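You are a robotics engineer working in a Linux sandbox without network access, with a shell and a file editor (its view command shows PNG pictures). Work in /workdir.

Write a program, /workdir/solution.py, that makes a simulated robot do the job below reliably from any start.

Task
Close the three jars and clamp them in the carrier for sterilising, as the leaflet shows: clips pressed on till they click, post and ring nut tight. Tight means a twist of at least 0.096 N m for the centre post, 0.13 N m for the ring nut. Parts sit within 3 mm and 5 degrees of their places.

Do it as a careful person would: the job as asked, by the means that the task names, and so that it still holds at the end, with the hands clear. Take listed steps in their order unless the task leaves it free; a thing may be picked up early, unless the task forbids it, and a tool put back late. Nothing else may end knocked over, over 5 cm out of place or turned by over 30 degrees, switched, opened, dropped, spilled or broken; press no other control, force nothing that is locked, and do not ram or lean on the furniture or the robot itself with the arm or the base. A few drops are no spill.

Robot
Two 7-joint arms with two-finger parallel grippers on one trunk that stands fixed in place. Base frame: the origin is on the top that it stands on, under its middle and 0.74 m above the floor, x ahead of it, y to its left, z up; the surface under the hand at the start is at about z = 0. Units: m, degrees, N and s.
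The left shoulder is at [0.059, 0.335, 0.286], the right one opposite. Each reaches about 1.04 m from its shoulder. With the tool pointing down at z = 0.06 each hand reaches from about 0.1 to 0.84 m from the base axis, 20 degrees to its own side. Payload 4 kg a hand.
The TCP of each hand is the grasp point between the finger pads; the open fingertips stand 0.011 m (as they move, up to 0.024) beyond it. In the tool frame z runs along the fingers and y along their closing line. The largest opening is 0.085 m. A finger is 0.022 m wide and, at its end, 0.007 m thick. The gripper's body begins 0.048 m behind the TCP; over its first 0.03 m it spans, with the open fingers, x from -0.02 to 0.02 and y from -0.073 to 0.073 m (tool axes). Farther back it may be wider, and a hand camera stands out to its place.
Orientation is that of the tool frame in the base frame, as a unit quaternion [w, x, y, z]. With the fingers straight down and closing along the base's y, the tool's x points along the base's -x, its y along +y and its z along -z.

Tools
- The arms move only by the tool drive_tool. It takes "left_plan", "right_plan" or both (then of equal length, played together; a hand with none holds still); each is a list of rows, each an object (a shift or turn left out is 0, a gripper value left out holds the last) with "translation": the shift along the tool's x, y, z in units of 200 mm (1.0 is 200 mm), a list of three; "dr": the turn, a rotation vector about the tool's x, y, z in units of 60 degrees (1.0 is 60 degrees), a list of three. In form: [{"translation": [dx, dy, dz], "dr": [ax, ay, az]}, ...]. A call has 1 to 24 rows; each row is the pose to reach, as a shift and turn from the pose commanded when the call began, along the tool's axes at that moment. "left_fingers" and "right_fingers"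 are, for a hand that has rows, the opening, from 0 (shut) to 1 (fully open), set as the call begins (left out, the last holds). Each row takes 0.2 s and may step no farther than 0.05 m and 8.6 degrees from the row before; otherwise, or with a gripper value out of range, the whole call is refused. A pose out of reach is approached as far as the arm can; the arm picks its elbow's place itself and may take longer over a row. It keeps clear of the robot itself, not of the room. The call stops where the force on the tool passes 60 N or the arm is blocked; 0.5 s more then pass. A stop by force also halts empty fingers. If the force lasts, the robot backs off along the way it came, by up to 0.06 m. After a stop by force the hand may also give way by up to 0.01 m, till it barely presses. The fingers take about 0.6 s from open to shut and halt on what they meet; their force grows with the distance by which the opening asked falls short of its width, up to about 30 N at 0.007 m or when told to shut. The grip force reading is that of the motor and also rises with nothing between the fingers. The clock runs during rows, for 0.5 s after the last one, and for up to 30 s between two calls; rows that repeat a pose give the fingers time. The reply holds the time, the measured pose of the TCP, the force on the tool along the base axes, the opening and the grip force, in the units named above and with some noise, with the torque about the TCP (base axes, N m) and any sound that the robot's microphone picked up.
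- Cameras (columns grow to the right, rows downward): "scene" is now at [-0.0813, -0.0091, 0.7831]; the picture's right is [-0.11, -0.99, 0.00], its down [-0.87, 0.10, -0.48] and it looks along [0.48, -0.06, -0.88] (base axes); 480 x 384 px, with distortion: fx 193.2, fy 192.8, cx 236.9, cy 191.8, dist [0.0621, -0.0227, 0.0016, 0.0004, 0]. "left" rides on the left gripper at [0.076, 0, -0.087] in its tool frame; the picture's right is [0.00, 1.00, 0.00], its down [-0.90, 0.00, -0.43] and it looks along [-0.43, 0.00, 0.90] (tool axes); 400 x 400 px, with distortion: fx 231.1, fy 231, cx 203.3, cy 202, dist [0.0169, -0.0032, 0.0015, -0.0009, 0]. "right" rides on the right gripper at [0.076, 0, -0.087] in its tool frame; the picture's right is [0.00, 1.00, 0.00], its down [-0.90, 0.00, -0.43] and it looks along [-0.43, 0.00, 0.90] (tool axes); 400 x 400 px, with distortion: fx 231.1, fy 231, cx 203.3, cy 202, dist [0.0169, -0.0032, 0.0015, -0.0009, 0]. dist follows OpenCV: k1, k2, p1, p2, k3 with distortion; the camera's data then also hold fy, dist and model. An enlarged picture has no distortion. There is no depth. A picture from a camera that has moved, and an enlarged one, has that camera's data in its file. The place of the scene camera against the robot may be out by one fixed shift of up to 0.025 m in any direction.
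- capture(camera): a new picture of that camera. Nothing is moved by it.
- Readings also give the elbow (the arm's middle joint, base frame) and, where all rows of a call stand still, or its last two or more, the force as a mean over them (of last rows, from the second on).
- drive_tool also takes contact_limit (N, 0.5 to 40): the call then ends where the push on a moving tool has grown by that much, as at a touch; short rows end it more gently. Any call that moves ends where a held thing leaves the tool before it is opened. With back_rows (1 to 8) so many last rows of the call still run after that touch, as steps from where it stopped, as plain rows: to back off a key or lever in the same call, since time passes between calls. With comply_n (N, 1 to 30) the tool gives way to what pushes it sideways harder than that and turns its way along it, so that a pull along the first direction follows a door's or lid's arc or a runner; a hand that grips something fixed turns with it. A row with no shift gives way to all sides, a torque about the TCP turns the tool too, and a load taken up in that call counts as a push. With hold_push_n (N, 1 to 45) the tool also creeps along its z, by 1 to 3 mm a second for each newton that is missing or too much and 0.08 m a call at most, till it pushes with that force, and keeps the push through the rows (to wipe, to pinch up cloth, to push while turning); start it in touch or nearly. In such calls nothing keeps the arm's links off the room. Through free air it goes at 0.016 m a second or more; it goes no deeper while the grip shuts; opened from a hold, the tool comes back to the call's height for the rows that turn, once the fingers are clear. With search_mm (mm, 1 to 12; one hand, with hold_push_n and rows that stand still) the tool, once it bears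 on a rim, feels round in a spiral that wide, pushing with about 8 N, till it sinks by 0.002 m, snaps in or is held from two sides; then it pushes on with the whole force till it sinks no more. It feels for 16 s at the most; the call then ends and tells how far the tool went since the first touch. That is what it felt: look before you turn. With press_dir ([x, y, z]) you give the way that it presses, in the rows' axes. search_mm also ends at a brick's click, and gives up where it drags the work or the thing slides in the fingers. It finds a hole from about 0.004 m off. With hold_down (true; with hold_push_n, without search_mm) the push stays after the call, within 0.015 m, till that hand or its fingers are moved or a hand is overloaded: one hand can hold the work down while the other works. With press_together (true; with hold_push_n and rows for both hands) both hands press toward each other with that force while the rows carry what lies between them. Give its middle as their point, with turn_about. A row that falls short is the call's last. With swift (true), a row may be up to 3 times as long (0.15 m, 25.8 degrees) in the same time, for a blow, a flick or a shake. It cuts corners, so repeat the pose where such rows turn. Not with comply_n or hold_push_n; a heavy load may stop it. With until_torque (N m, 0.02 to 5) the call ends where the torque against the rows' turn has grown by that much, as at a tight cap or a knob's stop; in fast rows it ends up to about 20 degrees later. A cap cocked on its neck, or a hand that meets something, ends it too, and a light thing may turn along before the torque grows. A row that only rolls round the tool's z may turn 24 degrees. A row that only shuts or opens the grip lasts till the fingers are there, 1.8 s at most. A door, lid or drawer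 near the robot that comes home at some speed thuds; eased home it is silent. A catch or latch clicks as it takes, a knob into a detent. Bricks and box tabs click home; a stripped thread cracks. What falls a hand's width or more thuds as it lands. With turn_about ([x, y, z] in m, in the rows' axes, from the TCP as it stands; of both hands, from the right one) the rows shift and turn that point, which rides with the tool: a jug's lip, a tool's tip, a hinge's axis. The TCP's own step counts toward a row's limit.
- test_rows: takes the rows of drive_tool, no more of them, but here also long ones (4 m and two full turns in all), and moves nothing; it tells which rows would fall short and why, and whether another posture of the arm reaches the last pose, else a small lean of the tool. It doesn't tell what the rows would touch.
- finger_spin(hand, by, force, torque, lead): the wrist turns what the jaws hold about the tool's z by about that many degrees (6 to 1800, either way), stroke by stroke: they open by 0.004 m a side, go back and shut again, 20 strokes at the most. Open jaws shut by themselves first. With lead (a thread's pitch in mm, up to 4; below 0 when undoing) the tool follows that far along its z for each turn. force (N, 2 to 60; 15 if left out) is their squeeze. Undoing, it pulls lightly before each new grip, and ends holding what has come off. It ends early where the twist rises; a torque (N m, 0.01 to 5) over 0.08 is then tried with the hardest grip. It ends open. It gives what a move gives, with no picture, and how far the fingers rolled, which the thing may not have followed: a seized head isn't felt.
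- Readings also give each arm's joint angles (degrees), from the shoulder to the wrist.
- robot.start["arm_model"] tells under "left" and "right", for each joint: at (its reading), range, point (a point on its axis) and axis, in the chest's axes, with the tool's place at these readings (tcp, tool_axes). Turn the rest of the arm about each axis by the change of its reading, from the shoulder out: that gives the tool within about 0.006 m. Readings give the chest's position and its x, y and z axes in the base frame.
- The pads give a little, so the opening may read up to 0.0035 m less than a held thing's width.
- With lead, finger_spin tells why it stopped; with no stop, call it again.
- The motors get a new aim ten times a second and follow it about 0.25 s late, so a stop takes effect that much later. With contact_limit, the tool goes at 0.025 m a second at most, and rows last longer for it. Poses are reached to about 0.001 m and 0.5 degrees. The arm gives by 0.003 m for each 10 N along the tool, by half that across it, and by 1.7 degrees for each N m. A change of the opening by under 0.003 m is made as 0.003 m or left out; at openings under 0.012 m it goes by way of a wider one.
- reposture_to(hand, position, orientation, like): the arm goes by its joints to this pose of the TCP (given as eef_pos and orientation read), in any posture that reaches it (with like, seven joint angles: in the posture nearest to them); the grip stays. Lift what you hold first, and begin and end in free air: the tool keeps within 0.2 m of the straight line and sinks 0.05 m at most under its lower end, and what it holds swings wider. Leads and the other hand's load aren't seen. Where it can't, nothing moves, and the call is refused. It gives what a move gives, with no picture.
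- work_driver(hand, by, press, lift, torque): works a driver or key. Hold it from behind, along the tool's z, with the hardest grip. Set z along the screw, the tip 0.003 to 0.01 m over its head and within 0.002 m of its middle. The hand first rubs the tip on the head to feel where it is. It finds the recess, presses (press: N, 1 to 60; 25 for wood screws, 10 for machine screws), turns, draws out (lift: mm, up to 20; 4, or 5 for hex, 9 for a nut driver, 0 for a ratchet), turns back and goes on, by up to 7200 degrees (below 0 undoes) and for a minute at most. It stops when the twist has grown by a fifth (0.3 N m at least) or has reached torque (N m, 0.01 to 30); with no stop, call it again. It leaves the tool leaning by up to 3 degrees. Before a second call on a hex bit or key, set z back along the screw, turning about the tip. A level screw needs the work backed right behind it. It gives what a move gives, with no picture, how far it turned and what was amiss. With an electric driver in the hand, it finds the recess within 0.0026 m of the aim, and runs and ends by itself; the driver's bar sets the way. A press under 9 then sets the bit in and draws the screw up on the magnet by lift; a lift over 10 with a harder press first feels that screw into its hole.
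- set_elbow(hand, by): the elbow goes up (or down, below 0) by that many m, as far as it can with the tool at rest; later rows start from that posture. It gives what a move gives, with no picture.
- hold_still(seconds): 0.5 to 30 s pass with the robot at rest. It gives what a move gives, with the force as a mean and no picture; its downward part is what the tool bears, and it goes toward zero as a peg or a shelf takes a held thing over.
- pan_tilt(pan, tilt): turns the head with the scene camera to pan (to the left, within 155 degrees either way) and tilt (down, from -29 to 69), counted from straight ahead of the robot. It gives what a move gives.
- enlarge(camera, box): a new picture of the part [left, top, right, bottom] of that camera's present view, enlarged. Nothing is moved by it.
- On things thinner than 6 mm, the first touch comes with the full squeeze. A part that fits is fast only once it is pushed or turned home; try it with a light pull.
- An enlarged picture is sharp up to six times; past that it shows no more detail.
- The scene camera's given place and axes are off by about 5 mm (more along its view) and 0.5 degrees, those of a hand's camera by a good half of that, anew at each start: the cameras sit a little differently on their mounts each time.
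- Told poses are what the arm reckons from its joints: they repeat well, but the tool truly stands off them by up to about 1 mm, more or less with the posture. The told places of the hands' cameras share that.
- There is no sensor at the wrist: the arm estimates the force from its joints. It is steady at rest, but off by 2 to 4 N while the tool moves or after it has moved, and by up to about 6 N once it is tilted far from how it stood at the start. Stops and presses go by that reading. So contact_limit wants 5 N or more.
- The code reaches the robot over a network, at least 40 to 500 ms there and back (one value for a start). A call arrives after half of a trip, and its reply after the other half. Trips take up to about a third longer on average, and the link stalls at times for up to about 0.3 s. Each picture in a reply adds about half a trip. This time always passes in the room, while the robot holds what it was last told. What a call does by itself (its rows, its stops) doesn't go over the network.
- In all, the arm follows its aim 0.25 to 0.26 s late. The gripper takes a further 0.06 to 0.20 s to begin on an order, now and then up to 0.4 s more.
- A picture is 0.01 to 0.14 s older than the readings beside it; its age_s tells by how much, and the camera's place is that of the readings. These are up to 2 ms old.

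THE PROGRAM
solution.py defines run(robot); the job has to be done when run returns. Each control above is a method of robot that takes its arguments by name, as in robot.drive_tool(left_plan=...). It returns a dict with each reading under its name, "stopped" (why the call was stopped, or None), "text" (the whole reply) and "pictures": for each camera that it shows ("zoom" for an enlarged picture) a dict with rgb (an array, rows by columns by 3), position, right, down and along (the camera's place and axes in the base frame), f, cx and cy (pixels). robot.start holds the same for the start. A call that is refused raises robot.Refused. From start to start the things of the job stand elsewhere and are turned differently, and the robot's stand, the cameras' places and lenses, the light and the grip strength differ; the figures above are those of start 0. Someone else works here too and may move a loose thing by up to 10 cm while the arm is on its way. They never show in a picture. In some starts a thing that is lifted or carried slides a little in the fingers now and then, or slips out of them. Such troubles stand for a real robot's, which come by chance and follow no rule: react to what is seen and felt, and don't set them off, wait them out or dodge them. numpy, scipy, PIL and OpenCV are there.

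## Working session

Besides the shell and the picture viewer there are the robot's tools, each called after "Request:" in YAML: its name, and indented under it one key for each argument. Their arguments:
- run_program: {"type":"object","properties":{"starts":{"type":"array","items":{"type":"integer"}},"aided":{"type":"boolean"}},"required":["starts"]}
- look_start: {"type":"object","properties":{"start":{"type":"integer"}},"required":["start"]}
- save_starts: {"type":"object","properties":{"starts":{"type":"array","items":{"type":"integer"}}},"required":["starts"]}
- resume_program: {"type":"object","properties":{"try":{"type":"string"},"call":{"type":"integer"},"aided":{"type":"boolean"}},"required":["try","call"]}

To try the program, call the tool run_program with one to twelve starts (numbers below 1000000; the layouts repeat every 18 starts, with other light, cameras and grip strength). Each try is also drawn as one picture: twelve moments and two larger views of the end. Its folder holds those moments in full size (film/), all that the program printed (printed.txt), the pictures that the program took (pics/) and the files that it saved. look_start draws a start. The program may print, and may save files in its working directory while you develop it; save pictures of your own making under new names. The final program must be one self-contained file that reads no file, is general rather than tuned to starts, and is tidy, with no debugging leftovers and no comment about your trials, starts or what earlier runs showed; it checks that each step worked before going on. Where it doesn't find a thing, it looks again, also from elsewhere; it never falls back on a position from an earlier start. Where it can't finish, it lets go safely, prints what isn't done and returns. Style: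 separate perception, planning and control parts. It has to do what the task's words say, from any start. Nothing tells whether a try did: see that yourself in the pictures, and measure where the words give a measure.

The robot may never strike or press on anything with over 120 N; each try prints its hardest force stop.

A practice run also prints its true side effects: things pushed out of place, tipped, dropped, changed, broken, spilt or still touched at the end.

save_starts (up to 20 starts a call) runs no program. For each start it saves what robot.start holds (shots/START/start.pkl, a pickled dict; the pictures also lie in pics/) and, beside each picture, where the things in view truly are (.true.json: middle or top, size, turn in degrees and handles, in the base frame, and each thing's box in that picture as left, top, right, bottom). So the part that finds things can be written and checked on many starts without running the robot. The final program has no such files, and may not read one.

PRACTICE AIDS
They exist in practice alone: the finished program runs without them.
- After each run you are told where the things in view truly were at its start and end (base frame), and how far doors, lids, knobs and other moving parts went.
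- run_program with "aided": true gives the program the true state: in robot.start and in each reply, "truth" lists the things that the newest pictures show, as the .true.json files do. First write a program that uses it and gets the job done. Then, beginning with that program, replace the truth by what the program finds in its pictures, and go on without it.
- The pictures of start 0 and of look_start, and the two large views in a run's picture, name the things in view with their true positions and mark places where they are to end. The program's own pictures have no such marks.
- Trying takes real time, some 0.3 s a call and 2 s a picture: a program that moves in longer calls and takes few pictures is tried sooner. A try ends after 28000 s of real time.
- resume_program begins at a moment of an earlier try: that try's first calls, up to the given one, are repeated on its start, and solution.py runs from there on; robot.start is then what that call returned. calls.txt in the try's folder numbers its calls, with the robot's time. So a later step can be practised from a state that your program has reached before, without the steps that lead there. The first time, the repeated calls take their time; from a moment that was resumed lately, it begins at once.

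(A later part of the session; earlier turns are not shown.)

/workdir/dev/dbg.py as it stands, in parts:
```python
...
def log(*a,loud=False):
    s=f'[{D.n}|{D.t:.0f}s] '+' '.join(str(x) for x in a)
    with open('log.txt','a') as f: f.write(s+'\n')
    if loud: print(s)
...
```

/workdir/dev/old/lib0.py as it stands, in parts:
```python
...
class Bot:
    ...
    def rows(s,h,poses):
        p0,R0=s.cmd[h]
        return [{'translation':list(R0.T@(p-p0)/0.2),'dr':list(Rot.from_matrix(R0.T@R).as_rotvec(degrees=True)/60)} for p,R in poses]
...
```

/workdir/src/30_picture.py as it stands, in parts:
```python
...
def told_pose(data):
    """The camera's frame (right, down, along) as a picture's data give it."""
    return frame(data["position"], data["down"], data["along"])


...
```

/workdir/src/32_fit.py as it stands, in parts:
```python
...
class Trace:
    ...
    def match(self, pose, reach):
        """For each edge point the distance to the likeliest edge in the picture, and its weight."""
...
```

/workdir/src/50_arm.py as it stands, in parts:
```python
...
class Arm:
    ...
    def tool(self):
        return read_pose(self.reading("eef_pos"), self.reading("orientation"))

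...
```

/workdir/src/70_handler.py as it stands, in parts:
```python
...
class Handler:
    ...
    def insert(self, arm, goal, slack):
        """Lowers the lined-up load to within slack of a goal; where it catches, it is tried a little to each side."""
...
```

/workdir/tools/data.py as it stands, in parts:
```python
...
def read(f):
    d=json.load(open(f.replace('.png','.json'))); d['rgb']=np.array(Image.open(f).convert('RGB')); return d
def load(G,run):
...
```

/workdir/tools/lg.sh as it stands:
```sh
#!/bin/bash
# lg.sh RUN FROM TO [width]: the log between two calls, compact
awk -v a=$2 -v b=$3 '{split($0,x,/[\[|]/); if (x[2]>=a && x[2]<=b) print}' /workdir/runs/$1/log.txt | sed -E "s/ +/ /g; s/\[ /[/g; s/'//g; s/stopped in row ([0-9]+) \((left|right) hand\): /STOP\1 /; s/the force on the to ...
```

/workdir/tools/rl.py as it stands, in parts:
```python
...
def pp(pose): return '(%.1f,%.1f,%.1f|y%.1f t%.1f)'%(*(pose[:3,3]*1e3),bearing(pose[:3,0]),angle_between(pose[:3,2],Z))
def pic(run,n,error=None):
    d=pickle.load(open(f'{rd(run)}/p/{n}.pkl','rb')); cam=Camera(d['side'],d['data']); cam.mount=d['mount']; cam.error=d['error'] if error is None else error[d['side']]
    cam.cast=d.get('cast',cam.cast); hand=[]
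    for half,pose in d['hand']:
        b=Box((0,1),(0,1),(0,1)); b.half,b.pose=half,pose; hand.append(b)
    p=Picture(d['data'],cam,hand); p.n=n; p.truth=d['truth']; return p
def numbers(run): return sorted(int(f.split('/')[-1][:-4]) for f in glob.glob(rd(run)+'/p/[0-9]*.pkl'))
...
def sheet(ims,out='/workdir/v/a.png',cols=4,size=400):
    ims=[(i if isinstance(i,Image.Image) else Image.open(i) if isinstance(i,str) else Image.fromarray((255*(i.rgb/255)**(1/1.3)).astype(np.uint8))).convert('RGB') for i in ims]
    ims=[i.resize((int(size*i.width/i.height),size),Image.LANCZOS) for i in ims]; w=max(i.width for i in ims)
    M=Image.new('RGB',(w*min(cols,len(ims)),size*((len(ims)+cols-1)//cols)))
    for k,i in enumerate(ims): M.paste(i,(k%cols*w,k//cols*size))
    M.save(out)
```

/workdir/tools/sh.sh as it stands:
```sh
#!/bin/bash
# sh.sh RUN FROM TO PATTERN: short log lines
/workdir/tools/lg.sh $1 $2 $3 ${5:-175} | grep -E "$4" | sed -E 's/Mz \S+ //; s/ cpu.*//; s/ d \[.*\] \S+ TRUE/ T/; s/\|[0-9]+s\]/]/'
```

```bash
cd /workdir; ls runs; ls runs/020_start4 | head -30; tools/sh.sh 020_start4 0 9999 'DONE|SLID|SETBACK|CLEAR|next_move|survey|lower|!!|END' 200 | head -70
```

```text
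002_start1
003_start0
004_start0
005_start0
006_start0
006_start1
006_start13
006_start5
007_start0
008_start0
009_start0
010_start0
011_start0
012_start0
013_start18
013_start19
013_start20
013_start21
013_start22
013_start23
013_start24
013_start25
013_start26
015_start0
015_start4
016_start0
017_start0
017_start1
017_start2
017_start4
017_start6
017_start8
018_start0
019_start0
020_start0
020_start4
log.txt
o
p
pics
printed.txt
solution.py
state186.pkl
state253.pkl
state273.pkl
state291.pkl
state310.pkl
state331.pkl
state351.pkl
state375.pkl
[178] view SETBACK the right camera cannot get a view
[178] view SETBACK the right camera cannot get a view
[185] survey board (314.4,-55.2,-0.0|y0.0 t0.0) missing [clip]
[221] view SETBACK the right camera cannot get a view
[221] view SETBACK the right camera cannot get a view
[228] next_move left post (204.7,14.6,10.0|y-12.6 t0.0) w18 pitch 0->0 SEAT (354.7,-55.2,24.3|y-15.0 t0.0) cost 64
[246] lower 5.2 mm above
[253] DONE post (355.7,-54.2,25.1|y-14.7 t0.0) TRUE(355,-55,87|y-92 t0 z25-150)
[253] next_move left jar (444.5,115.7,10.0|y-3.1 t0.0) w62 pitch 0->0 SEAT (383.0,-6.0,19.5|y-30.1 t0.0) cost 31
[269] lower 1.1 mm above
[273] DONE jar (382.9,-5.9,20.3|y-29.9 t0.0) TRUE(383,-6,59|y-71 t0 z19-99)
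[273] next_move left jar (342.6,111.4,10.0|y-0.4 t0.0) w62 pitch 0->0 SEAT (297.7,-55.5,19.5|y-14.4 t0.0) cost 30
[287] lower 1.3 mm above
[291] DONE jar (298.7,-54.9,20.4|y-14.4 t0.0) TRUE(299,-55,59|y134 t0 z19-99)
[291] next_move left jar (168.9,139.5,10.0|y-11.8 t0.0) w62 pitch 15->15 SEAT (383.7,-104.7,19.6|y-45.1 t0.0) cost 150
[306] lower 0.5 mm above
[310] DONE jar (382.7,-105.0,20.6|y-45.2 t0.0) TRUE(383,-105,59|y89 t0 z19-99)
[310] next_move left seal (414.2,234.9,18.0|y-180.0 t0.0) w10 pitch 15->15 SEAT (382.9,-5.9,90.8|y60.1 t0.0) cost 267
[321] SLID seal [0.8 -0.4 0.1] [-0.2 -1.3 -0. ]
[327] lower -0.0 mm above
[331] DONE seal (384.3,-6.0,92.0|y60.2 t0.0) TRUE(386,-3,94|y150 t7 z89-100)
[331] next_move left seal (318.8,234.3,18.0|y-179.9 t0.0) w10 pitch 25->25 SEAT (298.7,-54.9,90.9|y-179.9 t0.0) cost 270
[347] lower 0.1 mm above
[351] DONE seal (300.3,-55.6,91.6|y-179.8 t0.0) TRUE(297,-55,93|y-90 t3 z90-96)
[351] next_move right seal (222.9,234.6,18.0|y-179.8 t0.0) w10 pitch 15->15 SEAT (382.7,-105.0,91.1|y-59.9 t0.0) cost 346
[365] SLID seal [1.7 -0.6 -0.7] [-0.4 -0.4 -0. ]
[371] lower -0.4 mm above
[375] DONE seal (383.3,-105.3,91.6|y-60.1 t0.0) TRUE(385,-108,94|y30 t7 z89-100)
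[375] next_move SETBACK no lid can be reached
[375] next_move SETBACK no lid can be reached
[375] next_move SETBACK no lid can be reached
[375] next_move SETBACK no lid can be reached
[375] next_move SETBACK no lid can be reached
[375] next_move SETBACK no lid can be reached
[375] next_move SETBACK no lid can be reached
[375] next_move SETBACK no lid can be reached
[375] END
```

```bash
cd /workdir; tools/lg.sh 020_start0 176 196 200
```

```text
[176|548s] . drive r 11 [533.7 -314.5 439.4] F [0.2, -0.9, -1.2] Mz -0.1 o 0.0308 g 0.1 
[177|549s] . drive l 1 {fingers: 0.871} [447.7 365.3 329.8] F [0.6, 0.5, -1.5] Mz -0.08 o 0.0745 g 0.0 
[178|552s] . drive l 10 [470.6 151.9 131.8] F [-1.3, 0.0, -1.2] Mz 0.06 o 0.0745 g 0.1 
[179|552s] fit jar 0.68/765 c1.45 (470.7,152.7,11.1|y-8.4 t0.0) d [0.1 -0.2 1. ] 0.0 TRUE(470,152,50|y-179 t0 z10-90)
[180|555s] . drive l 5 {cl: 8} [470.6 151.8 87.5] F [1.2, 0.5, -1.8] Mz 0.19 o 0.0745 g 0.1 
[181|557s] . drive l 2 [470.9 152.7 88.2] F [1.3, 0.9, -2.0] Mz 0.11 o 0.0745 g 0.1 
[182|558s] . drive l 1 {fingers: 0.553} [470.4 152.8 88.4] F [-0.2, 0.7, -1.3] Mz 0.15 o 0.0609 g 29.8 
[183|558s] fit jar 0.67/745 c1.49 (470.5,152.2,11.8|y-8.4 t0.0) d [-0.2 -0.5 0.7] 0.0 TRUE(470,152,50|y-179 t0 z10-90)
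[183|558s] fit held_jar 0.69/744 c1.52 (470.5,152.5,12.1|y-8.4 t0.5) d [-0. -0.1 0.3] 0.5 TRUE(470,152,50|y-179 t0 z10-90)
[183|558s] measure_hold hold (0.7,-0.3,76.6|y-90.4 t179.9) seen (0.4,-0.3,76.3|y-90.4 t179.6) cpu 0.2
[184|561s] . drive l 4 [470.9 153.4 113.2] F [0.5, 1.3, -5.6] Mz -0.09 o 0.0609 g 30.0 
[185|561s] fit held_jar 0.61/749 c1.33 (471.0,152.8,36.9|y-8.2 t0.3) d [-0.1 0. -0. ] 0.0 TRUE(470,153,75|y-179 t0 z35-114)
[185|561s] fit held_jar 0.65/745 c1.41 (470.8,153.1,36.7|y-8.2 t0.5) d [-0.3 0.2 -0.2] 0.2 TRUE(470,153,75|y-179 t0 z35-114)
[185|561s] pick cpu 0.7
[186|564s] . drive l 9 [434.1 -4.8 132.1] F [1.1, -1.0, -5.0] Mz 0.11 o 0.0609 g 29.8 
[187|564s] fit held_jar 0.36/752 c0.46 (433.7,-5.4,55.8|y-45.4 t0.2) d [-0. 0. 0.] 0.0 TRUE(433,-5,94|y144 t0 z54-134)
[187|564s] fit held_jar 0.52/751 c1.17 (434.4,-3.7,55.1|y-45.4 t0.6) d [0.4 1.6 -0.7] 0.4 TRUE(433,-5,94|y144 t0 z54-134)
[187|564s] SLID jar [-1.4 0.8 0.7] [0.4 -0.1 -0. ]
[188|564s] fit carrier 0.64/585 c0.79 (406.0,-54.1,10.4|y59.8 t0.0) d [-0. 0.8 0.3] 0.0 TRUE(405,-55,25|y-90 t0 z10-39)
[189|567s] . drive l 3 [434.4 -5. 121.1] F [-0.2, -1.4, -4.1] Mz 0.21 o 0.0609 g 29.3 
[190|567s] fit held_jar 0.58/744 c1.30 (434.6,-4.0,44.1|y-45.4 t0.6) d [-0.1 -0.1 -0. ] 0.0 TRUE(433,-5,83|y144 t0 z43-123)
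[190|567s] fit held_jar 0.66/744 c1.42 (433.7,-4.6,44.8|y-45.4 t0.3) d [-0.8 -0.6 0.8] 0.3 TRUE(433,-5,83|y144 t0 z43-123)
[190|567s] line_up (434.7,-4.8,19.1|y-45.4 t0.0) cpu 0.6
[191|571s] . drive l 10 {cl: 6.0} [433.8 -5.2 97.4] F [0.0, -0.4, -3.0] Mz 0.06 o 0.0609 g 29.7 [STOP10 touch]
[191|571s] lower 1.0 mm above cpu 0.0
[192|572s] . drive l 1 {fingers: 0.871} [433.9 -5.3 97.5] F [-0.1, -0.5, -0.9] Mz 0.06 o 0.074 g 0.0 
[193|574s] . drive l 3 [434.2 -4.8 142.9] F [1.1, 0.2, -2.3] Mz -0.07 o 0.074 g 0.1 
[194|574s] fit jar 0.70/741 c1.44 (433.3,-5.3,20.4|y-45.4 t0.0) d [-1.5 -0.5 1.3] 0.0 TRUE(433,-6,59|y144 t0 z19-99)
[194|574s] fit jar 0.66/737 c1.45 (432.5,-7.0,21.6|y-45.4 t1.2) d [-2. -1.4 2.5] 1.2 TRUE(433,-6,59|y144 t0 z19-99)
[195|576s] DONE jar (433.3,-5.3,20.4|y-45.4 t0.0) TRUE(433,-6,59|y144 t0 z19-99)
[195|576s] next_move left jar (371.5,96.9,10.0|y-9.2 t0.0) w62 pitch 0->0 SEAT (349.0,-53.8,19.1|y-30.2 t0.0) cost 31 cpu 2.0
[196|579s] . drive l 1 {fingers: 0.871} [434. -4.8 142.4] F [1.0, 0.0, -2.3] Mz -0.05 o 0.074 g 0.1 
```

```bash
cd /workdir; export OMP_NUM_THREADS=1; cat > /tmp/a.py <<'E'
import sys; sys.path.insert(0,'tools')
from rl import *
import re
L=open('runs/020_start0/log.txt').read().split('\n')
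last=None
for l in L:
    m=re.match(r'\[(\d+)\|.*?\. (\w+) (\w) .*?\[ *([-\d.]+) +([-\d.]+) +([-\d.]+) *\] F',l)
    if m:
        n=int(m.group(1)); 
        if n>160 and n+1 in numbers('020_start0'):
            p=pic('020_start0',n+1); d=pickle.load(open(f'runs/020_start0/p/{n+1}.pkl','rb'))['data']
            print(n,m.group(2),m.group(3),(p.tool[:3,3]*1e3-np.array([float(m.group(i)) for i in (4,5,6)])), d.get('age_s'))
E
python3 /tmp/a.py | head -50; sed -n 180,195p runs/020_start0/calls.txt
```

```text
162 drive r [ 1.1 -0.5  0. ] 0.114
165 drive r [ 1.9 -0.2  0.4] 0.124
173 drive r [ 1.4 -0.1  0.3] 0.105
178 drive l [1.2 0.7 0.3] 0.123
182 drive l [1.5 0.2 0. ] 0.106
184 drive l [ 1.1  0.3 -0.1] 0.121
186 drive l [0.7 0.6 0.1] 0.113
189 drive l [0.8 0.  0.3] 0.114
193 drive l [ 0.7 -0.1 -0.1] 0.11
197 drive l [ 0.4 -0.   0. ] 0.1
200 drive l [ 0.7 -0.  -0. ] 0.112
202 drive l [0.9 0.1 0.2] 0.121
204 drive l [0.2 0.2 0.2] 0.102
207 drive l [ 0.   0.1 -0.2] 0.12
212 drive l [ 0.2 -0.5  0. ] 0.096
216 drive l [ 0.4 -0.1  0.5] 0.118
220 drive l [ 0.1 -0.3  0. ] 0.099
222 drive l [-0.  -0.2  0.2] 0.101
224 drive l [ 1.1  1.6 -0.1] 0.096
227 drive l [ 1.5  0.9 -0.1] 0.11
232 drive l [1.4 1.  0.2] 0.094
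236 drive l [ 0.2  1.8 -0.8] 0.114
239 drive l [ 0.9  1.7 -0.1] 0.11
241 drive l [ 1.   1.8 -0.5] 0.112
243 drive l [ 1.2 -0.2 -0. ] 0.105
246 drive l [1.3 0.1 0.5] 0.125
252 drive l [ 1.   0.  -0.2] 0.114
256 drive l [0.9 1.7 0. ] 0.111
260 drive l [ 0.7  1.7 -0.2] 0.113
262 drive l [ 0.9  1.4 -0.4] 0.095
264 drive l [ 0.8  1.7 -0.1] 0.096
267 drive l [ 0.6  2.3 -0.2] 0.111
273 drive l [-0.1  1.9  0.3] 0.126
277 drive l [0.9 2.  0.3] 0.117
281 drive l [ 0.9  1.9 -0.3] 0.126
286 drive l [ 0.9  1.8 -0.6] 0.098
288 drive l [-0.4  1.5 -0.7] 0.105
291 drive l [ 0.2  0.2 -0.1] 0.098
293 drive l [ 0.3 -0.2 -0.6] 0.115
297 drive l [ 0.7 -0.   1.1] 0.126
299 drive l [-0.6  0.2  0.1] 0.1
301 drive l [-0.4  0.8 -0. ] 0.124
303 drive l [0.2 2.3 0.9] 0.107
305 drive l [-1.1  0.4  0.5] 0.112
307 drive l [-0.5 -0.   0.3] 0.1
309 drive l [0.3 0.2 0.8] 0.125
311 drive l [-0.4  0.6  0.4] 0.097
313 drive l [-0.3  1.   0.2] 0.118
315 drive l [1.5 1.2 0.4] 0.12
317 drive l [-0.6  1.2  0.2] 0.111
180 555.3 s drive_tool
181 556.6 s drive_tool
182 558.2 s drive_tool
183 558.7 s enlarge
184 560.7 s drive_tool
185 561.0 s enlarge
186 564.1 s drive_tool
187 564.4 s enlarge
188 565.2 s enlarge
189 566.9 s drive_tool
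190 567.3 s enlarge
191 570.8 s drive_tool
192 572.2 s drive_tool
193 573.7 s drive_tool
194 574.0 s enlarge
195 575.7 s hold_still
```

```bash
cd /workdir; export OMP_NUM_THREADS=1; cat > /tmp/a.py <<'E'
import sys; sys.path.insert(0,'tools')
from rl import *
import re
run=sys.argv[1]
L=open(f'runs/{run}/log.txt').read().split('\n')
N=numbers(run); k=0
for l in L:
    m=re.match(r'\[(\d+)\|.*?\. (\w+) (\w) .*?\[ *([-\d.]+) +([-\d.]+) +([-\d.]+) *\] F',l)
    if m:
        n=int(m.group(1)); 
        if n+1 in N:
            p=pic(run,n+1); d=(p.tool[:3,3]*1e3-np.array([float(m.group(i)) for i in (4,5,6)]))
            k+=1
            if k%3==0: print(n,m.group(2),m.group(3),d,'tool',d@p.tool[:3,:3],pp(p.tool))
print(pp(p.camera.mount), p.camera.mount[:3,3]*1e3)
E
python3 /tmp/a.py 020_start0| head -50; cat start0/pics/000_left.json
```

```text
8 drive r [-0.5  0.6 -0.2] tool [0.7 0.3 0.3] (456.3,-88.7,182.8|y149.9 t171.9)
14 drive r [ 0.5 -0.9  0.2] tool [ 0.5 -0.9 -0.2] (402.9,-34.2,199.1|y-119.5 t174.0)
20 drive r [ 0.5 -0.8  0. ] tool [ 0.8 -0.5  0. ] (171.4,-81.8,242.2|y-89.9 t174.5)
26 drive r [ 0.4 -0.5  0.7] tool [ 0.7 -0.4 -0.6] (549.9,-283.3,234.8|y-90.1 t168.4)
33 drive l [ 1.3  2.  -0.8] tool [ 0.2 -2.5  0.2] (451.7,-18.5,217.7|y-33.8 t159.4)
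40 drive l [1.4 0.7 0.2] tool [-0.7 -1.4 -0.2] (365.8,103.3,242.2|y-90.1 t174.4)
46 drive l [ 0.1 -0.2 -0.1] tool [-0.1 -0.2  0.1] (433.0,221.4,242.0|y179.8 t174.5)
52 drive l [ 0.3 -0.4  0.2] tool [-0.2 -0.5 -0.3] (445.1,-3.1,240.4|y-165.1 t161.0)
58 drive l [ 0.  -0.2 -0. ] tool [-0.1 -0.2 -0. ] (325.1,63.3,179.8|y173.6 t157.4)
64 drive l [ 0.2  0.  -0.3] tool [-0.1 -0.1  0.3] (344.7,-60.0,240.6|y-165.2 t161.0)
71 drive l [-0.3  0.3  0.2] tool [ 0.4  0.1 -0.3] (322.8,409.0,180.7|y156.3 t157.2)
77 drive l [-0.7  0.7  0.1] tool [ 0.9 -0.1 -0.3] (512.0,387.8,197.7|y133.8 t163.7)
85 drive l [-0.4  0.   0.1] tool [ 0.4 -0.2  0. ] (410.5,241.3,220.9|y155.4 t153.2)
95 drive l [ 0.3 -0.2  0.2] tool [-0.2 -0.3 -0.1] (158.5,138.1,267.6|y-163.6 t158.4)
102 drive l [ 0.5  2.  -0.1] tool [ 1.  -1.8  0.3] (321.5,-125.6,208.3|y13.4 t164.2)
108 drive l [ 0.7  2.  -0.4] tool [ 1.2 -1.8 -0.3] (291.2,31.7,214.0|y12.9 t158.3)
115 drive r [ 2.  -0.5  0. ] tool [2.  0.3 0.3] (389.8,-41.5,187.2|y-5.6 t153.5)
121 drive r [ 1.8 -0.2  0.3] tool [ 1.8  0.1 -0.2] (281.7,-62.6,185.5|y-5.9 t157.6)
127 drive r [ 0.6 -0.5  0.2] tool [ 0.6 -0.4 -0.4] (525.1,-273.0,201.7|y-73.5 t164.0)
133 drive r [ 1.9  0.2 -0.5] tool [1.9 0.3 0.1] (485.9,-162.9,204.0|y15.7 t162.8)
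141 drive r [-0.2  0.1 -0.3] tool [0.3 0.1 0.3] (244.2,-171.8,204.2|y164.4 t162.7)
148 drive r [ 1.3 -0.9  0.2] tool [ 0.8 -1.2 -0.8] (429.5,-284.2,186.5|y-95.7 t153.5)
158 drive r [1.9 0.3 0. ] tool [ 1.9  0.  -0. ] (257.1,15.4,105.3|y10.2 t179.6)
165 drive r [ 1.9 -0.2  0.4] tool [ 1.8 -0.7 -0.4] (408.2,-53.6,139.7|y-29.7 t179.4)
182 drive l [1.5 0.2 0. ] tool [-0.4 -1.4 -0. ] (471.9,153.0,88.4|y-98.7 t179.9)
189 drive l [0.8 0.  0.3] tool [-0.6 -0.5 -0.3] (435.2,-5.0,121.4|y-135.8 t179.8)
200 drive l [ 0.7 -0.  -0. ] tool [-0.6 -0.4  0. ] (373.1,96.7,88.1|y-144.4 t179.9)
207 drive l [ 0.   0.1 -0.2] tool [-0.   0.1  0.2] (350.0,-54.6,121.3|y-166.1 t179.5)
220 drive l [ 0.1 -0.3  0. ] tool [-0.  -0.3 -0. ] (247.3,106.8,88.0|y-171.5 t179.6)
227 drive l [ 1.5  0.9 -0.1] tool [-0.  -1.7  0.1] (437.5,-104.2,123.1|y-60.1 t179.2)
239 drive l [ 0.9  1.7 -0.1] tool [ 0.8 -1.7 -0.1] (430.0,237.5,42.6|y-0.5 t165.1)
246 drive l [1.3 0.1 0.5] tool [-0.8 -1.1 -0.3] (452.8,25.4,127.8|y-120.2 t166.3)
260 drive l [ 0.7  1.7 -0.2] tool [ 0.7 -1.7 -0. ] (332.6,237.4,41.2|y-0.3 t165.3)
267 drive l [ 0.6  2.3 -0.2] tool [ 0.7 -2.3  0.1] (311.6,-53.7,125.7|y0.2 t165.2)
281 drive l [ 0.9  1.9 -0.3] tool [ 0.9 -1.9 -0.1] (240.1,236.9,41.2|y-0.9 t155.2)
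291 drive l [ 0.2  0.2 -0.1] tool [-0.2  0.2  0.1] (286.5,270.0,157.7|y-179.9 t160.4)
299 drive l [-0.6  0.2  0.1] tool [ 0.6 -0.2 -0. ] (282.8,143.4,181.5|y142.7 t164.3)
305 drive l [-1.1  0.4  0.5] tool [ 1.1 -0.5 -0.4] (332.1,209.0,182.0|y142.8 t164.7)
311 drive l [-0.4  0.6  0.4] tool [ 0.7  0.1 -0.5] (268.9,175.9,182.5|y142.6 t164.6)
317 drive l [-0.6  1.2  0.2] tool [ 1.3 -0.1 -0.2] (230.4,155.2,182.0|y112.8 t164.6)
323 drive l [-0.7  1.3  0.2] tool [ 1.5 -0.2 -0.1] (250.6,192.2,182.5|y112.6 t164.5)
329 drive l [-1.   1.1 -0.1] tool [ 1.4 -0.4  0.2] (242.8,133.4,196.7|y112.8 t164.6)
335 drive l [-0.4  1.2  0.2] tool [ 1.1 -0.6 -0.1] (210.3,176.1,194.3|y82.7 t164.6)
341 drive l [-0.2  1.5  0.1] tool [ 1.1 -1.   0.1] (254.9,196.3,194.6|y52.6 t164.8)
347 drive l [-0.6  1.2  0.2] tool [ 1.3 -0.1 -0.1] (247.7,242.5,193.4|y112.5 t164.8)
353 drive l [-0.2  1.8 -0. ] tool [ 1.3 -1.2  0.4] (214.1,146.6,193.5|y52.8 t164.4)
359 drive l [0.7 1.5 0.2] tool [ 0.7 -1.5 -0.1] (489.5,41.2,242.8|y-0.1 t174.3)
365 drive l [ 0.1 -0.4 -0. ] tool [-0.1 -0.4 -0. ] (234.8,225.2,235.0|y179.9 t168.4)
372 drive r [ 1.8  0.2 -0.4] tool [ 1.8 -0.2  0.5] (490.2,-146.3,241.4|y-0.4 t174.5)
378 drive r [ 0.8 -1.1  0.6] tool [ 1.2 -0.8 -0.4] (213.4,-226.8,233.4|y-88.0 t162.2)
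{"position": [0.3581, 0.1528, 0.4135], "right": [-0.0012, 1.0, 0.001], "down": [0.9019, 0.0006, 0.4321], "along": [0.4321, 0.0014, -0.9019], "f": 231.1, "cx": 203.3, "cy": 202.0, "fy": 231.0, "dist": [0.0169, -0.0032, 0.0015, -0.0009, 0], "model": "radial", "age_s": 0.118}
```

```bash
cd /workdir; export OMP_NUM_THREADS=1; cat > /tmp/a.py <<'E'
import sys; sys.path.insert(0,'tools')
from rl import *
import re
np.set_printoptions(precision=2)
for run in sys.argv[1:]:
  L=open(f'runs/{run}/log.txt').read().split('\n')
  N=numbers(run); rows={'l':[],'r':[]}
  for l in L:
    m=re.match(r'\[(\d+)\|.*?\. (\w+) (\w) .*?\[ *([-\d.]+) +([-\d.]+) +([-\d.]+) *\] F',l)
    if m:
        n=int(m.group(1))
        if n+1 in N:
            d=pickle.load(open(f'runs/{run}/p/{n+1}.pkl','rb'))
            if d['side'][0]!=m.group(3): continue
            T=told_pose(d['data']); e=np.array([float(m.group(i)) for i in (4,5,6)])
            rows[m.group(3)].append((T,e,d['mount']))
  for s,r in rows.items():
    A=np.concatenate([np.c_[T[:3,:3],np.eye(3)] for T,e,_ in r]); y=np.concatenate([T[:3,3]*1e3-e for T,e,_ in r])
    x=np.linalg.lstsq(A,y,rcond=None)[0]; res=(y-A@x).reshape(-1,3)
    Rm=r[0][2][:3,:3]
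    print(run,s,len(r),'m(tool)',Rm@x[:3],'b',x[3:],'res',res.std(0),np.abs(res).max(),'mount',r[0][2][:3,3]*1e3)
E
python3 /tmp/a.py 020_start0 020_start4 017_start1 017_start2 017_start6 017_start8; python3 - <<'E'
import pickle
s=pickle.load(open('/workdir/shots/0/start.pkl','rb'))
print({k:v for k,v in s.items() if 'eef' in k or 'orient' in k})
print({k:v for k,v in s['pictures']['left'].items() if k!='rgb'})
E
```

```text
020_start0 l 170 m(tool) [ 76.51  -0.14 -86.31] b [ 0.41  0.82 -0.09] res [0.25 0.29 0.28] 1.276551130850514 mount [ 76.1   0.8 -86.2]
020_start0 r 48 m(tool) [ 76.41  -0.18 -86.7 ] b [ 0.91  0.06 -0.03] res [0.32 0.31 0.31] 0.9955777100761054 mount [ 75.4  -0.2 -86.6]
020_start4 l 91 m(tool) [ 76.27  -0.03 -86.86] b [-0.38 -0.62 -0.5 ] res [0.23 0.2  0.25] 0.8258092464740372 mount [ 77.1  -0.7 -86.2]
020_start4 r 53 m(tool) [ 76.34  -0.14 -86.71] b [-0.72  0.18 -0.01] res [0.25 0.2  0.21] 0.7374064993190643 mount [ 77.4   0.  -86.8]
017_start1 l 40 m(tool) [ 76.2    0.06 -86.91] b [-0.02 -0.55 -0.32] res [0.21 0.2  0.17] 0.6966230805495854 mount [ 76.03  -0.5  -86.65]
017_start1 r 28 m(tool) [ 76.34  -0.02 -86.46] b [-0.58 -0.14  0.24] res [0.16 0.15 0.13] 0.4058267834303635 mount [ 76.9   -0.22 -86.8 ]
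017_start2 l 52 m(tool) [ 76.28   0.04 -86.84] b [-0.68  0.34 -0.44] res [0.26 0.23 0.23] 0.6521379912253735 mount [ 76.8   0.3 -86.1]
017_start2 r 23 m(tool) [ 76.27   0.24 -86.69] b [0.21 0.65 0.06] res [0.13 0.17 0.25] 0.8870635801325193 mount [ 75.87   0.95 -86.65]
017_start6 l 33 m(tool) [ 76.19   0.39 -86.59] b [-0.08  0.51 -0.24] res [0.25 0.25 0.17] 0.8229889057233635 mount [ 76.2    0.75 -86.3 ]
017_start6 r 35 m(tool) [ 76.16   0.11 -86.81] b [ 0.57 -0.02 -0.06] res [0.25 0.33 0.2 ] 0.7732880730640888 mount [ 75.93   0.1  -86.75]
017_start8 l 39 m(tool) [ 76.1    0.14 -87.03] b [-0.57  0.32 -0.37] res [0.28 0.25 0.26] 1.0956000062820972 mount [ 76.6    0.35 -86.3 ]
017_start8 r 35 m(tool) [ 76.32   0.13 -86.9 ] b [ 0.04  0.43 -0.12] res [0.21 0.26 0.23] 0.9170484347770307 mount [ 76.5    0.65 -86.8 ]
{'left_eef_pos': [0.4342, 0.152, 0.3273], 'left_orientation': [0.0, 0.0, 1.0, 0.0], 'right_eef_pos': [0.408, -0.2113, 0.2893], 'right_orientation': [0.0, 0.0, 1.0, 0.0]}
{'position': array([0.3581, 0.1528, 0.4135]), 'right': array([-0.0012,  1.    ,  0.001 ]), 'down': array([9.019e-01, 6.000e-04, 4.321e-01]), 'along': array([ 0.4321,  0.0014, -0.9019]), 'f': 231.1, 'cx': 203.3, 'cy': 202.0, 'fy': 231.0, 'dist': array([ 0.0169, -0.0032,  0.0015, -0.0009,  0.    ]), 'model': 'radial', 'age_s': 0.118}
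```

```bash
cd /workdir; for r in 020_start0 020_start4 017_start1 017_start2 017_start6 017_start8; do echo $r; grep -E "calibrate" runs/$r/log.txt | cut -c1-150; done; grep -h -o '"centre": \[[^]]*\]' shots/0/pics/000_scene.true.json | head -3; python3 - <<'E'
import json
for s in (0,1,2,4,6,8):
    t=json.load(open(f'/workdir/shots/{s}/pics/000_scene.true.json'))
    t=t if isinstance(t,list) else t.get('things',t)
    print(s,[(x['name'],x['centre']) for x in t if 'base' in x['name']])
E
```

```text
020_start0
[15|35s] calibrate right [2.6 1.1 0.2] [-0.15, 0.27, 0.11] carrier (405.8,-54.5,10.0|y59.8 t0.0) cpu 3.8
[37|80s] calibrate left [-2.6  0.6  2.1] [-0.07, 0.01, -0.15] carrier (405.9,-54.0,10.0|y59.7 t0.0) cpu 1.7
020_start4
[15|25s] calibrate right [-0.6 -0.8 -1.9] [-0.1, 0.14, 0.14] carrier (354.1,-54.6,10.0|y60.0 t0.0) cpu 1.5
[37|68s] calibrate left [0.9 0.7 1.6] [-0.06, 0.03, 0.08] carrier (354.7,-55.2,10.0|y60.0 t0.0) cpu 1.6
017_start1
[15|26s] calibrate right [-0.4 -0.2  0.5] [-0.11, -0.24, -0.19] carrier (404.4,-55.3,10.1|y59.9 t0.1) cpu 2.3
[37|62s] calibrate left [-0.2 -0.2 -2.9] [-0.1, 0.01, -0.01] carrier (405.1,-56.0,10.1|y60.0 t0.1) cpu 1.5
017_start2
[15|28s] calibrate right [-2.8 -0.3 -2.1] [0.14, -0.09, 0.07] carrier (404.1,-54.6,10.1|y60.5 t0.1) cpu 2.3
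[37|61s] calibrate left [-0.4  0.4 -3.5] [0.15, -0.0, -0.1] carrier (403.8,-54.7,10.0|y59.8 t0.1) cpu 1.4
017_start6
[17|30s] calibrate left [-0.  -0.6 -0.1] [-0.17, 0.07, -0.09] carrier (404.8,-54.8,9.8|y60.1 t0.2) cpu 1.5
[38|74s] calibrate right [-0.4 -0.8  0.3] [-0.15, -0.24, 0.09] carrier (405.8,-54.6,9.8|y60.0 t0.2) cpu 3.0
017_start8
[15|26s] calibrate left [ 1.  -2.7 -3. ] [-0.04, 0.17, -0.03] carrier (403.7,-55.6,10.0|y60.1 t0.4) cpu 1.4
[36|63s] calibrate right [ 0.2 -0.5 -1.1] [0.14, -0.18, -0.07] carrier (404.7,-54.2,10.0|y59.9 t0.4) cpu 4.4
"centre": [0.247, 0.106, 0.05]
"centre": [0.269, 0.235, 0.019]
"centre": [0.235, -0.237, 0.018]
0 []
1 []
2 []
4 []
6 []
8 []
```

```bash
cd /workdir; for r in 013_start18 015_start0 016_start0 017_start0 017_start2 018_start0 019_start0 020_start0 020_start4; do echo "$r $(tail -1 runs/$r/calls.txt 2>/dev/null) sol $(stat -c %y runs/$r/solution.py | cut -c6-19) end $(stat -c %y runs/$r/printed.txt | cut -c6-19) first $(ls -tr runs/$r/p/*.pkl 2>/dev/null| head -1 | xargs stat -c %y | cut -c6-19) last $(ls -t runs/$r/p/*.pkl 2>/dev/null| head -1 | xargs stat -c %y| cut -c6-19) pics $(ls runs/$r/pics | grep -c png)"; done; cat runs/020_start4/printed.txt | head; ls -la runs/020_start0 | head -20; du -sh runs; df -h /workdir | tail -1
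```

```text
013_start18 153 280.9 s drive_tool sol 01-01 04:44:05 end 01-01 04:48:49 first  last  pics 69
015_start0 7 15.3 s drive_tool sol 01-01 09:24:40 end 01-01 09:25:04 first 01-01 09:24:44 last 01-01 09:24:58 pics 7
016_start0 87 195.9 s drive_tool sol 01-01 09:28:10 end 01-01 09:32:40 first 01-01 09:28:13 last 01-01 09:32:36 pics 46
017_start0 153 383.5 s hold_still sol 01-01 09:40:45 end 01-01 09:50:23 first 01-01 09:40:49 last 01-01 09:50:22 pics 72
017_start2 165 384.3 s hold_still sol 01-01 09:41:06 end 01-01 09:52:20 first 01-01 09:41:08 last 01-01 09:52:18 pics 80
018_start0 251 652.4 s drive_tool sol 01-01 11:19:17 end 01-01 11:40:16 first 01-01 11:28:19 last 01-01 11:39:57 pics 33
019_start0 858 2102.2 s enlarge sol 01-01 11:44:24 end 01-01 12:58:03 first 01-01 11:56:06 last 01-01 12:58:02 pics 223
020_start0 528 1292.8 s enlarge sol 01-01 13:11:06 end 01-01 13:52:52 first 01-01 13:11:11 last 01-01 13:52:50 pics 229
020_start4  sol 01-01 13:11:06 end 01-01 17:49:38 first 01-01 13:11:10 last 01-01 13:43:22 pics 156
[185|440s] survey board (314.4,-55.2,-0.0|y0.0 t0.0) missing ['clip'] cpu 173.8
[321|812s] SLID seal [ 0.8 -0.4  0.1] [-0.2 -1.3 -0. ]
[365|879s] SLID seal [ 1.7 -0.6 -0.7] [-0.4 -0.4 -0. ]
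no lid can be reached
no lid can be reached
no lid can be reached
no lid can be reached
no lid can be reached
no lid can be reached
no lid can be reached
total 1832
drwxr-xr-x  6 agent agent    4096 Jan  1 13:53 .
drwxr-xr-x 38 agent agent    4096 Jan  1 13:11 ..
-rw-r--r--  1 agent agent   11444 Jan  1  1970 calls.txt
drwxr-xr-x  2 agent agent    4096 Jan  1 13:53 film
-rw-r--r--  1 agent agent 1573543 Jan  1  1970 film.png
-rw-r--r--  1 agent agent   54558 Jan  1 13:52 log.txt
drwxr-xr-x  2 agent agent    4096 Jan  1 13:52 o
drwxr-xr-x  2 agent agent   12288 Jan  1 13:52 p
drwxr-xr-x  2 agent agent   20480 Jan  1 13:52 pics
-rw-r--r--  1 agent agent    1158 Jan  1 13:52 printed.txt
-rw-r--r--  1 agent agent  113956 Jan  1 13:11 solution.py
-rw-r--r--  1 agent agent    6217 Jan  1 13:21 state152.pkl
-rw-r--r--  1 agent agent    6218 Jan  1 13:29 state175.pkl
-rw-r--r--  1 agent agent    6219 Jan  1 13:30 state195.pkl
-rw-r--r--  1 agent agent    6220 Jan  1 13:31 state214.pkl
-rw-r--r--  1 agent agent    6221 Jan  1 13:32 state234.pkl
-rw-r--r--  1 agent agent    6383 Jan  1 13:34 state254.pkl
-rw-r--r--  1 agent agent    6543 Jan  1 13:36 state275.pkl
1.1G	runs
/dev/vda        252G  2.6G   79G   4% /stat: missing operand
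Try 'stat --help' for more information.
stat: missing operand
Try 'stat --help' for more information.
```

```bash
cd /workdir; ls -la --time-style=full-iso runs/020_start4 | cut -c24-; tail -5 runs/020_start4/log.txt | cut -c1-200; tail -8 runs/020_start4/printed.txt; ls -t runs/020_start4/pics | head -3; grep -E "identify (lid|clip|seal)" runs/020_start4/log.txt | cut -c1-170; free -m; ps aux | head -20
```

```text
nt   4096 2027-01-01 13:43:24.505539227 +0000 .
nt   4096 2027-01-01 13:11:06.237457474 +0000 ..
nt  20480 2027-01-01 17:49:38.550162371 +0000 .link
nt  42499 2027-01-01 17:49:38.481034541 +0000 log.txt
nt   4096 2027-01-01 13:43:22.713539151 +0000 o
nt   4096 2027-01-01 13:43:22.641539148 +0000 p
nt  12288 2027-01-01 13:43:22.539786322 +0000 pics
nt    800 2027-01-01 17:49:38.481034541 +0000 printed.txt
nt 113956 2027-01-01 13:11:06.241457474 +0000 solution.py
nt   6043 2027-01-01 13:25:09.399979078 +0000 state186.pkl
nt   6218 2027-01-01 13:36:06.382714549 +0000 state253.pkl
nt   6220 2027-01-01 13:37:09.758797389 +0000 state273.pkl
nt   6221 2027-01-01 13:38:05.409055033 +0000 state291.pkl
nt   6222 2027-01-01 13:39:05.785043147 +0000 state310.pkl
nt   6384 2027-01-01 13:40:33.037620705 +0000 state331.pkl
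nt   6543 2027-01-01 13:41:54.108282161 +0000 state351.pkl
nt   6705 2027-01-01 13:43:24.509805781 +0000 state375.pkl
  File "solution.py", line 2140, in fill
    raise Setback(f"the {seat.kind.name} could not be fitted")
<run_path>.Setback: the lid could not be fitted

[375|891s] END
                      ~~~~~~~~^^^^^^
  File "solution.py", line 2240, in fill
    r=_fill(self,seat); self.link.call('hold_still',seconds=0.5)
  File "solution.py", line 2140, in fill
    raise Setback(f"the {seat.kind.name} could not be fitted")
<run_path>.Setback: the lid could not be fitted

[375|891s] END
000_left.json
000_left.png
000_right.json
[55|116s]   identify seal 0.82 c1.14 (414.2,234.9,19.5|y-180.0 t0.5) mid [410.6 234.9  20.7] TRUE(411,235,19|y-90 t0 z18-21) [51, 53, 55]
[92|188s]   identify seal 0.81 c1.07 (318.8,234.3,19.2|y-179.9 t0.1) mid [315.2 234.3  20.5] TRUE(315,235,19|y-90 t0 z18-21) [88, 90, 92]
[98|202s]   identify seal 0.80 c1.04 (222.9,234.6,19.3|y-179.8 t0.1) mid [219.2 234.6  20.6] TRUE(219,235,19|y-90 t0 z18-21) [94, 96, 98]
[116|241s]   identify lid 0.71 c1.29 (314.5,-239.5,10.8|y-9.8 t0.1) mid [ 314.6 -239.5   18.3] TRUE(315,-240,18|y-90 t0 z10-25) [112, 114, 116]
[122|252s]   identify lid 0.71 c1.26 (410.1,-239.2,10.5|y2.5 t0.1) mid [ 410.1 -239.2   18. ] TRUE(411,-240,18|y-90 t0 z10-25) [118, 120, 122]
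[128|262s]   identify lid 0.66 c1.13 (229.7,-261.5,10.4|y-12.7 t0.1) mid [ 229.7 -261.5   17.9] TRUE(230,-262,18|y78 t0 z10-25) [124, 126, 128]
[134|276s]   identify clip 0.71 c1.03 (468.0,-357.1,16.3|y-87.7 t89.4) mid [ 448.  -357.9   16.5] TRUE(449,-358,17|y-88 t90 z10-24) [130, 132, 134]
[140|292s]   identify clip 0.69 c1.09 (314.3,-344.5,10.5|y90.2 t0.4) mid [ 314.4 -344.6   30.5] TRUE(315,-345,30|y-90 t0 z10-50) [136, 138, 140]
[147|312s]   identify clip 0.34 c0.40 (314.3,-368.7,50.8|y89.3 t178.6) mid [ 314.7 -368.9   30.8] TRUE(315,-345,30|y-90 t0 z10-50) [143, 145, 147]
[153|332s]   identify clip 0.35 c0.50 (315.6,-314.2,46.3|y-90.7 t98.3) mid [ 315.1 -334.    43.4] TRUE(315,-345,30|y-90 t0 z10-50) [149, 151, 153]
[159|347s]   identify clip 0.77 c1.21 (314.4,-344.4,10.9|y90.1 t0.3) mid [ 314.4 -344.3   30.9] TRUE(315,-345,30|y-90 t0 z10-50) [155, 157, 159]
[165|360s]   identify clip 0.35 c0.53 (314.6,-378.2,55.7|y91.5 t150.3) mid [ 314.8 -368.3   38.4] TRUE(315,-345,30|y-90 t0 z10-50) [161, 163, 165]
[175|379s]   identify clip 0.31 c0.30 (327.7,301.6,14.1|y-0.4 t21.6) mid [335.  302.1  32.7] TRUE(315,-345,30|y-90 t0 z10-50) [171, 173, 175]
[185|440s]   identify clip 0.37 c0.47 (202.8,-400.2,36.7|y179.4 t154.6) mid [ 202.4 -408.7   18.6] TRUE(244,-412,16|y31 t113 z-5-37) [181, 183, 185]
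[218|507s]   identify clip 0.30 c0.36 (347.5,300.9,9.2|y0.1 t2.2) mid [347.6 301.6  29.2] TRUE(315,-345,30|y-90 t0 z10-50) [214, 216, 218]
[228|564s]   identify clip 0.64 c1.01 (233.2,-396.8,23.6|y31.2 t112.6) mid [ 243.9 -411.8   15.9] TRUE(244,-412,16|y31 t113 z-5-37) [224, 226, 228]
               total        used        free      shared  buff/cache   available
Mem:            3984         339        3356          13         515        3645
Swap:              0           0           0
USER       PID %CPU %MEM    VSZ   RSS TTY      STAT START   TIME COMMAND
root         1  0.2  0.3  66048 13928 ?        S<Ll 03:02   1:51 /process_api --firecracker-init --addr 0.0.0.0:2024 --max-ws-buffer-size 32768 --block-local-connections --log-vsock-port 5002 --control-vsock-port 5001 --listen-vsock-port 2024 --tcp-readiness-only --auth-required
root         2  0.0  0.0      0     0 ?        S    03:02   0:00 [kthreadd]
root         3  0.0  0.0      0     0 ?        S    03:02   0:00 [pool_workqueue_release]
root         4  0.0  0.0      0     0 ?        I<   03:02   0:00 [kworker/R-rcu_gp]
root         5  0.0  0.0      0     0 ?        I<   03:02   0:00 [kworker/R-sync_wq]
root         6  0.0  0.0      0     0 ?        I<   03:02   0:00 [kworker/R-kvfree_rcu_reclaim]
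root         7  0.0  0.0      0     0 ?        I<   03:02   0:00 [kworker/R-slub_flushwq]
root         8  0.0  0.0      0     0 ?        I<   03:02   0:00 [kworker/R-netns]
root        10  0.0  0.0      0     0 ?        I<   03:02   0:00 [kworker/0:0H-kblockd]
root        13  0.0  0.0      0     0 ?        I<   03:02   0:00 [kworker/R-mm_percpu_wq]
root        14  0.0  0.0      0     0 ?        S    03:02   0:00 [ksoftirqd/0]
root        15  0.0  0.0      0     0 ?        I    03:02   0:03 [rcu_preempt]
root        16  0.0  0.0      0     0 ?        S    03:02   0:00 [rcu_exp_par_gp_kthread_worker/0]
root        17  0.0  0.0      0     0 ?        S    03:02   0:00 [rcu_exp_gp_kthread_worker]
root        18  0.0  0.0      0     0 ?        S    03:02   0:00 [migration/0]
root        19  0.0  0.0      0     0 ?        I<   03:02   0:00 [kworker/R-vmap_drain]
root        20  0.0  0.0      0     0 ?        I<   03:02   0:00 [kworker/R-vmap_drain_helpers]
root        21  0.0  0.0      0     0 ?        S    03:02   0:00 [cpuhp/0]
root        22  0.0  0.0      0     0 ?        S    03:02   0:00 [cpuhp/1]
```

```bash
cd /workdir; export OMP_NUM_THREADS=1; tools/lg.sh 020_start4 319 331 190; tools/lg.sh 020_start4 366 375 190; python3 - <<'E'
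import sys; sys.path.insert(0,'tools')
from rl import *
sheet([pic('020_start4',n) for n in (324,330,350,374)]+[pic('020_start0',n) for n in (253,274)],cols=3,size=480)
E
```

```text
[319|808s] fit held_seal 0.64/273 c1.07 (415.5,234.7,45.5|y-179.7 t0.4) d [-0. 0. 0.] 0.0 TRUE(412,235,45|y-89 t0 z43-46)
[319|808s] fit held_seal 0.68/273 c1.10 (415.2,234.9,44.4|y-179.7 t0.4) d [-0.3 0.3 -1.1] 0.8 TRUE(412,235,45|y-89 t0 z43-46)
[319|808s] pick cpu 0.7
[320|812s] . drive l 19 [402.8 26.4 136.8] F [1.3, 2.6, -1.2] Mz -0.16 o 0.01 g 30.1 
[321|812s] fit held_seal 0.56/270 c0.87 (383.4,-6.9,115.6|y60.1 t0.3) d [0.1 -0.1 -0. ] 0.0 TRUE(386,-4,115|y150 t0 z114-116)
[321|812s] fit held_seal 0.69/273 c1.14 (383.4,-7.7,115.2|y60.1 t1.0) d [0. -0.9 -0.3] 1.3 TRUE(386,-4,115|y150 t0 z114-116)
[321|812s] SLID seal [0.8 -0.4 0.1] [-0.2 -1.3 -0. ]
[322|812s] fit jar 0.69/575 c1.26 (382.7,-6.5,20.8|y-29.9 t0.0) d [-0.3 -0.6 0.5] 0.0 TRUE(383,-6,59|y-71 t0 z19-99)
[323|814s] . drive l 3 [403. 28.1 125.5] F [2.6, 2.1, 0.2] Mz -0.02 o 0.01 g 29.9 
[324|814s] fit held_seal 0.70/274 c1.10 (383.4,-6.4,104.8|y60.3 t0.4) d [0. -0. -0.] 0.0 TRUE(386,-2,104|y151 t1 z102-107)
[324|814s] fit held_seal 0.70/273 c1.13 (383.4,-6.6,104.6|y60.5 t0.8) d [0. -0.1 -0.2] 0.5 TRUE(386,-2,104|y151 t1 z102-107)
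[324|814s] line_up (382.7,-6.5,91.3|y60.1 t0.0) cpu 0.6
[325|816s] . drive l 3 [407.7 36.2 120.2] F [1.3, 1.5, -1.1] Mz -0.12 o 0.01 g 29.9 
[326|820s] . drive l 14 {cl: 8} [402.9 26.2 116.8] F [2.3, 2.2, 1.2] Mz -0.12 o 0.01 g 29.4 
[327|820s] . drive l 2 {cl: 6.0} [403.5 26.9 112.2] F [1.1, 2.2, 4.0] Mz -0.13 o 0.01 g 29.1 
[327|820s] lower -0.0 mm above cpu 0.0
[328|822s] . drive l 1 {fingers: 0.259} [403.5 27.1 112.2] F [1.4, 2.3, 0.0] Mz -0.11 o 0.022 g 0.1 
[329|823s] . drive l 3 [398. 18.6 153.7] F [1.5, 2.4, -1.5] Mz -0.19 o 0.022 g 0.0 
[330|823s] fit seal 0.56/279 c0.66 (384.3,-6.0,92.0|y60.2 t0.0) d [1.6 0.5 0.7] 0.2 TRUE(386,-3,94|y150 t7 z89-100)
[330|823s] fit seal 0.68/278 c1.01 (383.7,-7.1,94.5|y60.3 t4.5) d [1. -0.6 2.9] 4.5 TRUE(386,-3,94|y150 t7 z89-100)
[331|825s] DONE seal (384.3,-6.0,92.0|y60.2 t0.0) TRUE(386,-3,94|y150 t7 z89-100)
[331|825s] next_move left seal (318.8,234.3,18.0|y-179.9 t0.0) w10 pitch 25->25 SEAT (298.7,-54.9,90.9|y-179.9 t0.0) cost 270 cpu 0.2
[366|879s] fit jar 0.63/579 c1.29 (382.4,-103.9,20.6|y-45.2 t0.0) d [-0.3 1.1 0. ] 0.0 TRUE(383,-105,59|y89 t0 z19-99)
[367|881s] . drive r 3 [402.5 -138.9 125.9] F [-1.0, 1.1, 0.3] Mz -0.18 o 0.01 g 29.7 
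[368|881s] fit held_seal 0.66/275 c0.93 (381.9,-103.7,104.1|y-60.1 t0.3) d [0. 0. -0.] 0.0 TRUE(385,-108,104|y30 t1 z103-106)
[368|881s] fit held_seal 0.67/275 c0.98 (382.1,-103.9,103.8|y-60.2 t0.2) d [0.2 -0.2 -0.4] 0.2 TRUE(385,-108,104|y30 t1 z103-106)
[368|881s] line_up (382.4,-103.9,91.1|y-59.9 t0.0) cpu 0.8
[369|883s] . drive r 3 [407.7 -147.4 120.1] F [-0.8, 1.4, 1.4] Mz -0.09 o 0.01 g 30.1 
[370|886s] . drive r 14 {cl: 8} [402.6 -137.7 116.9] F [-0.7, 2.1, 2.9] Mz -0.02 o 0.01 g 30.0 
[371|887s] . drive r 2 {cl: 6.0} [402.7 -138.9 112.4] F [-0.6, 1.8, 5.3] Mz -0.14 o 0.01 g 29.8 
[371|887s] lower -0.4 mm above cpu 0.0
[372|888s] . drive r 1 {fingers: 0.259} [402.5 -139.2 111.2] F [-0.7, 1.2, 1.9] Mz -0.04 o 0.022 g 0.1 
[373|890s] . drive r 3 [396.7 -129.8 155. ] F [0.0, 0.5, 0.3] Mz -0.09 o 0.022 g 0.1 
[374|890s] fit seal 0.54/280 c0.69 (383.3,-105.3,91.6|y-60.1 t0.0) d [0.9 -1.3 0.5] 0.2 TRUE(385,-108,94|y30 t7 z89-100)
[374|890s] fit seal 0.66/279 c1.01 (382.6,-104.3,94.3|y-60.0 t4.3) d [0.3 -0.4 2.9] 4.3 TRUE(385,-108,94|y30 t7 z89-100)
[375|891s] DONE seal (383.3,-105.3,91.6|y-60.1 t0.0) TRUE(385,-108,94|y30 t7 z89-100)
[375|891s] next_move SETBACK no lid can be reached
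[375|891s] next_move SETBACK no lid can be reached
[375|891s] next_move SETBACK no lid can be reached
[375|891s] next_move SETBACK no lid can be reached
[375|891s] next_move SETBACK no lid can be reached
[375|891s] next_move SETBACK no lid can be reached
[375|891s] next_move SETBACK no lid can be reached
[375|891s] next_move SETBACK no lid can be reached
[375|891s] Traceback (most recent call last):
[375|891s] END
```

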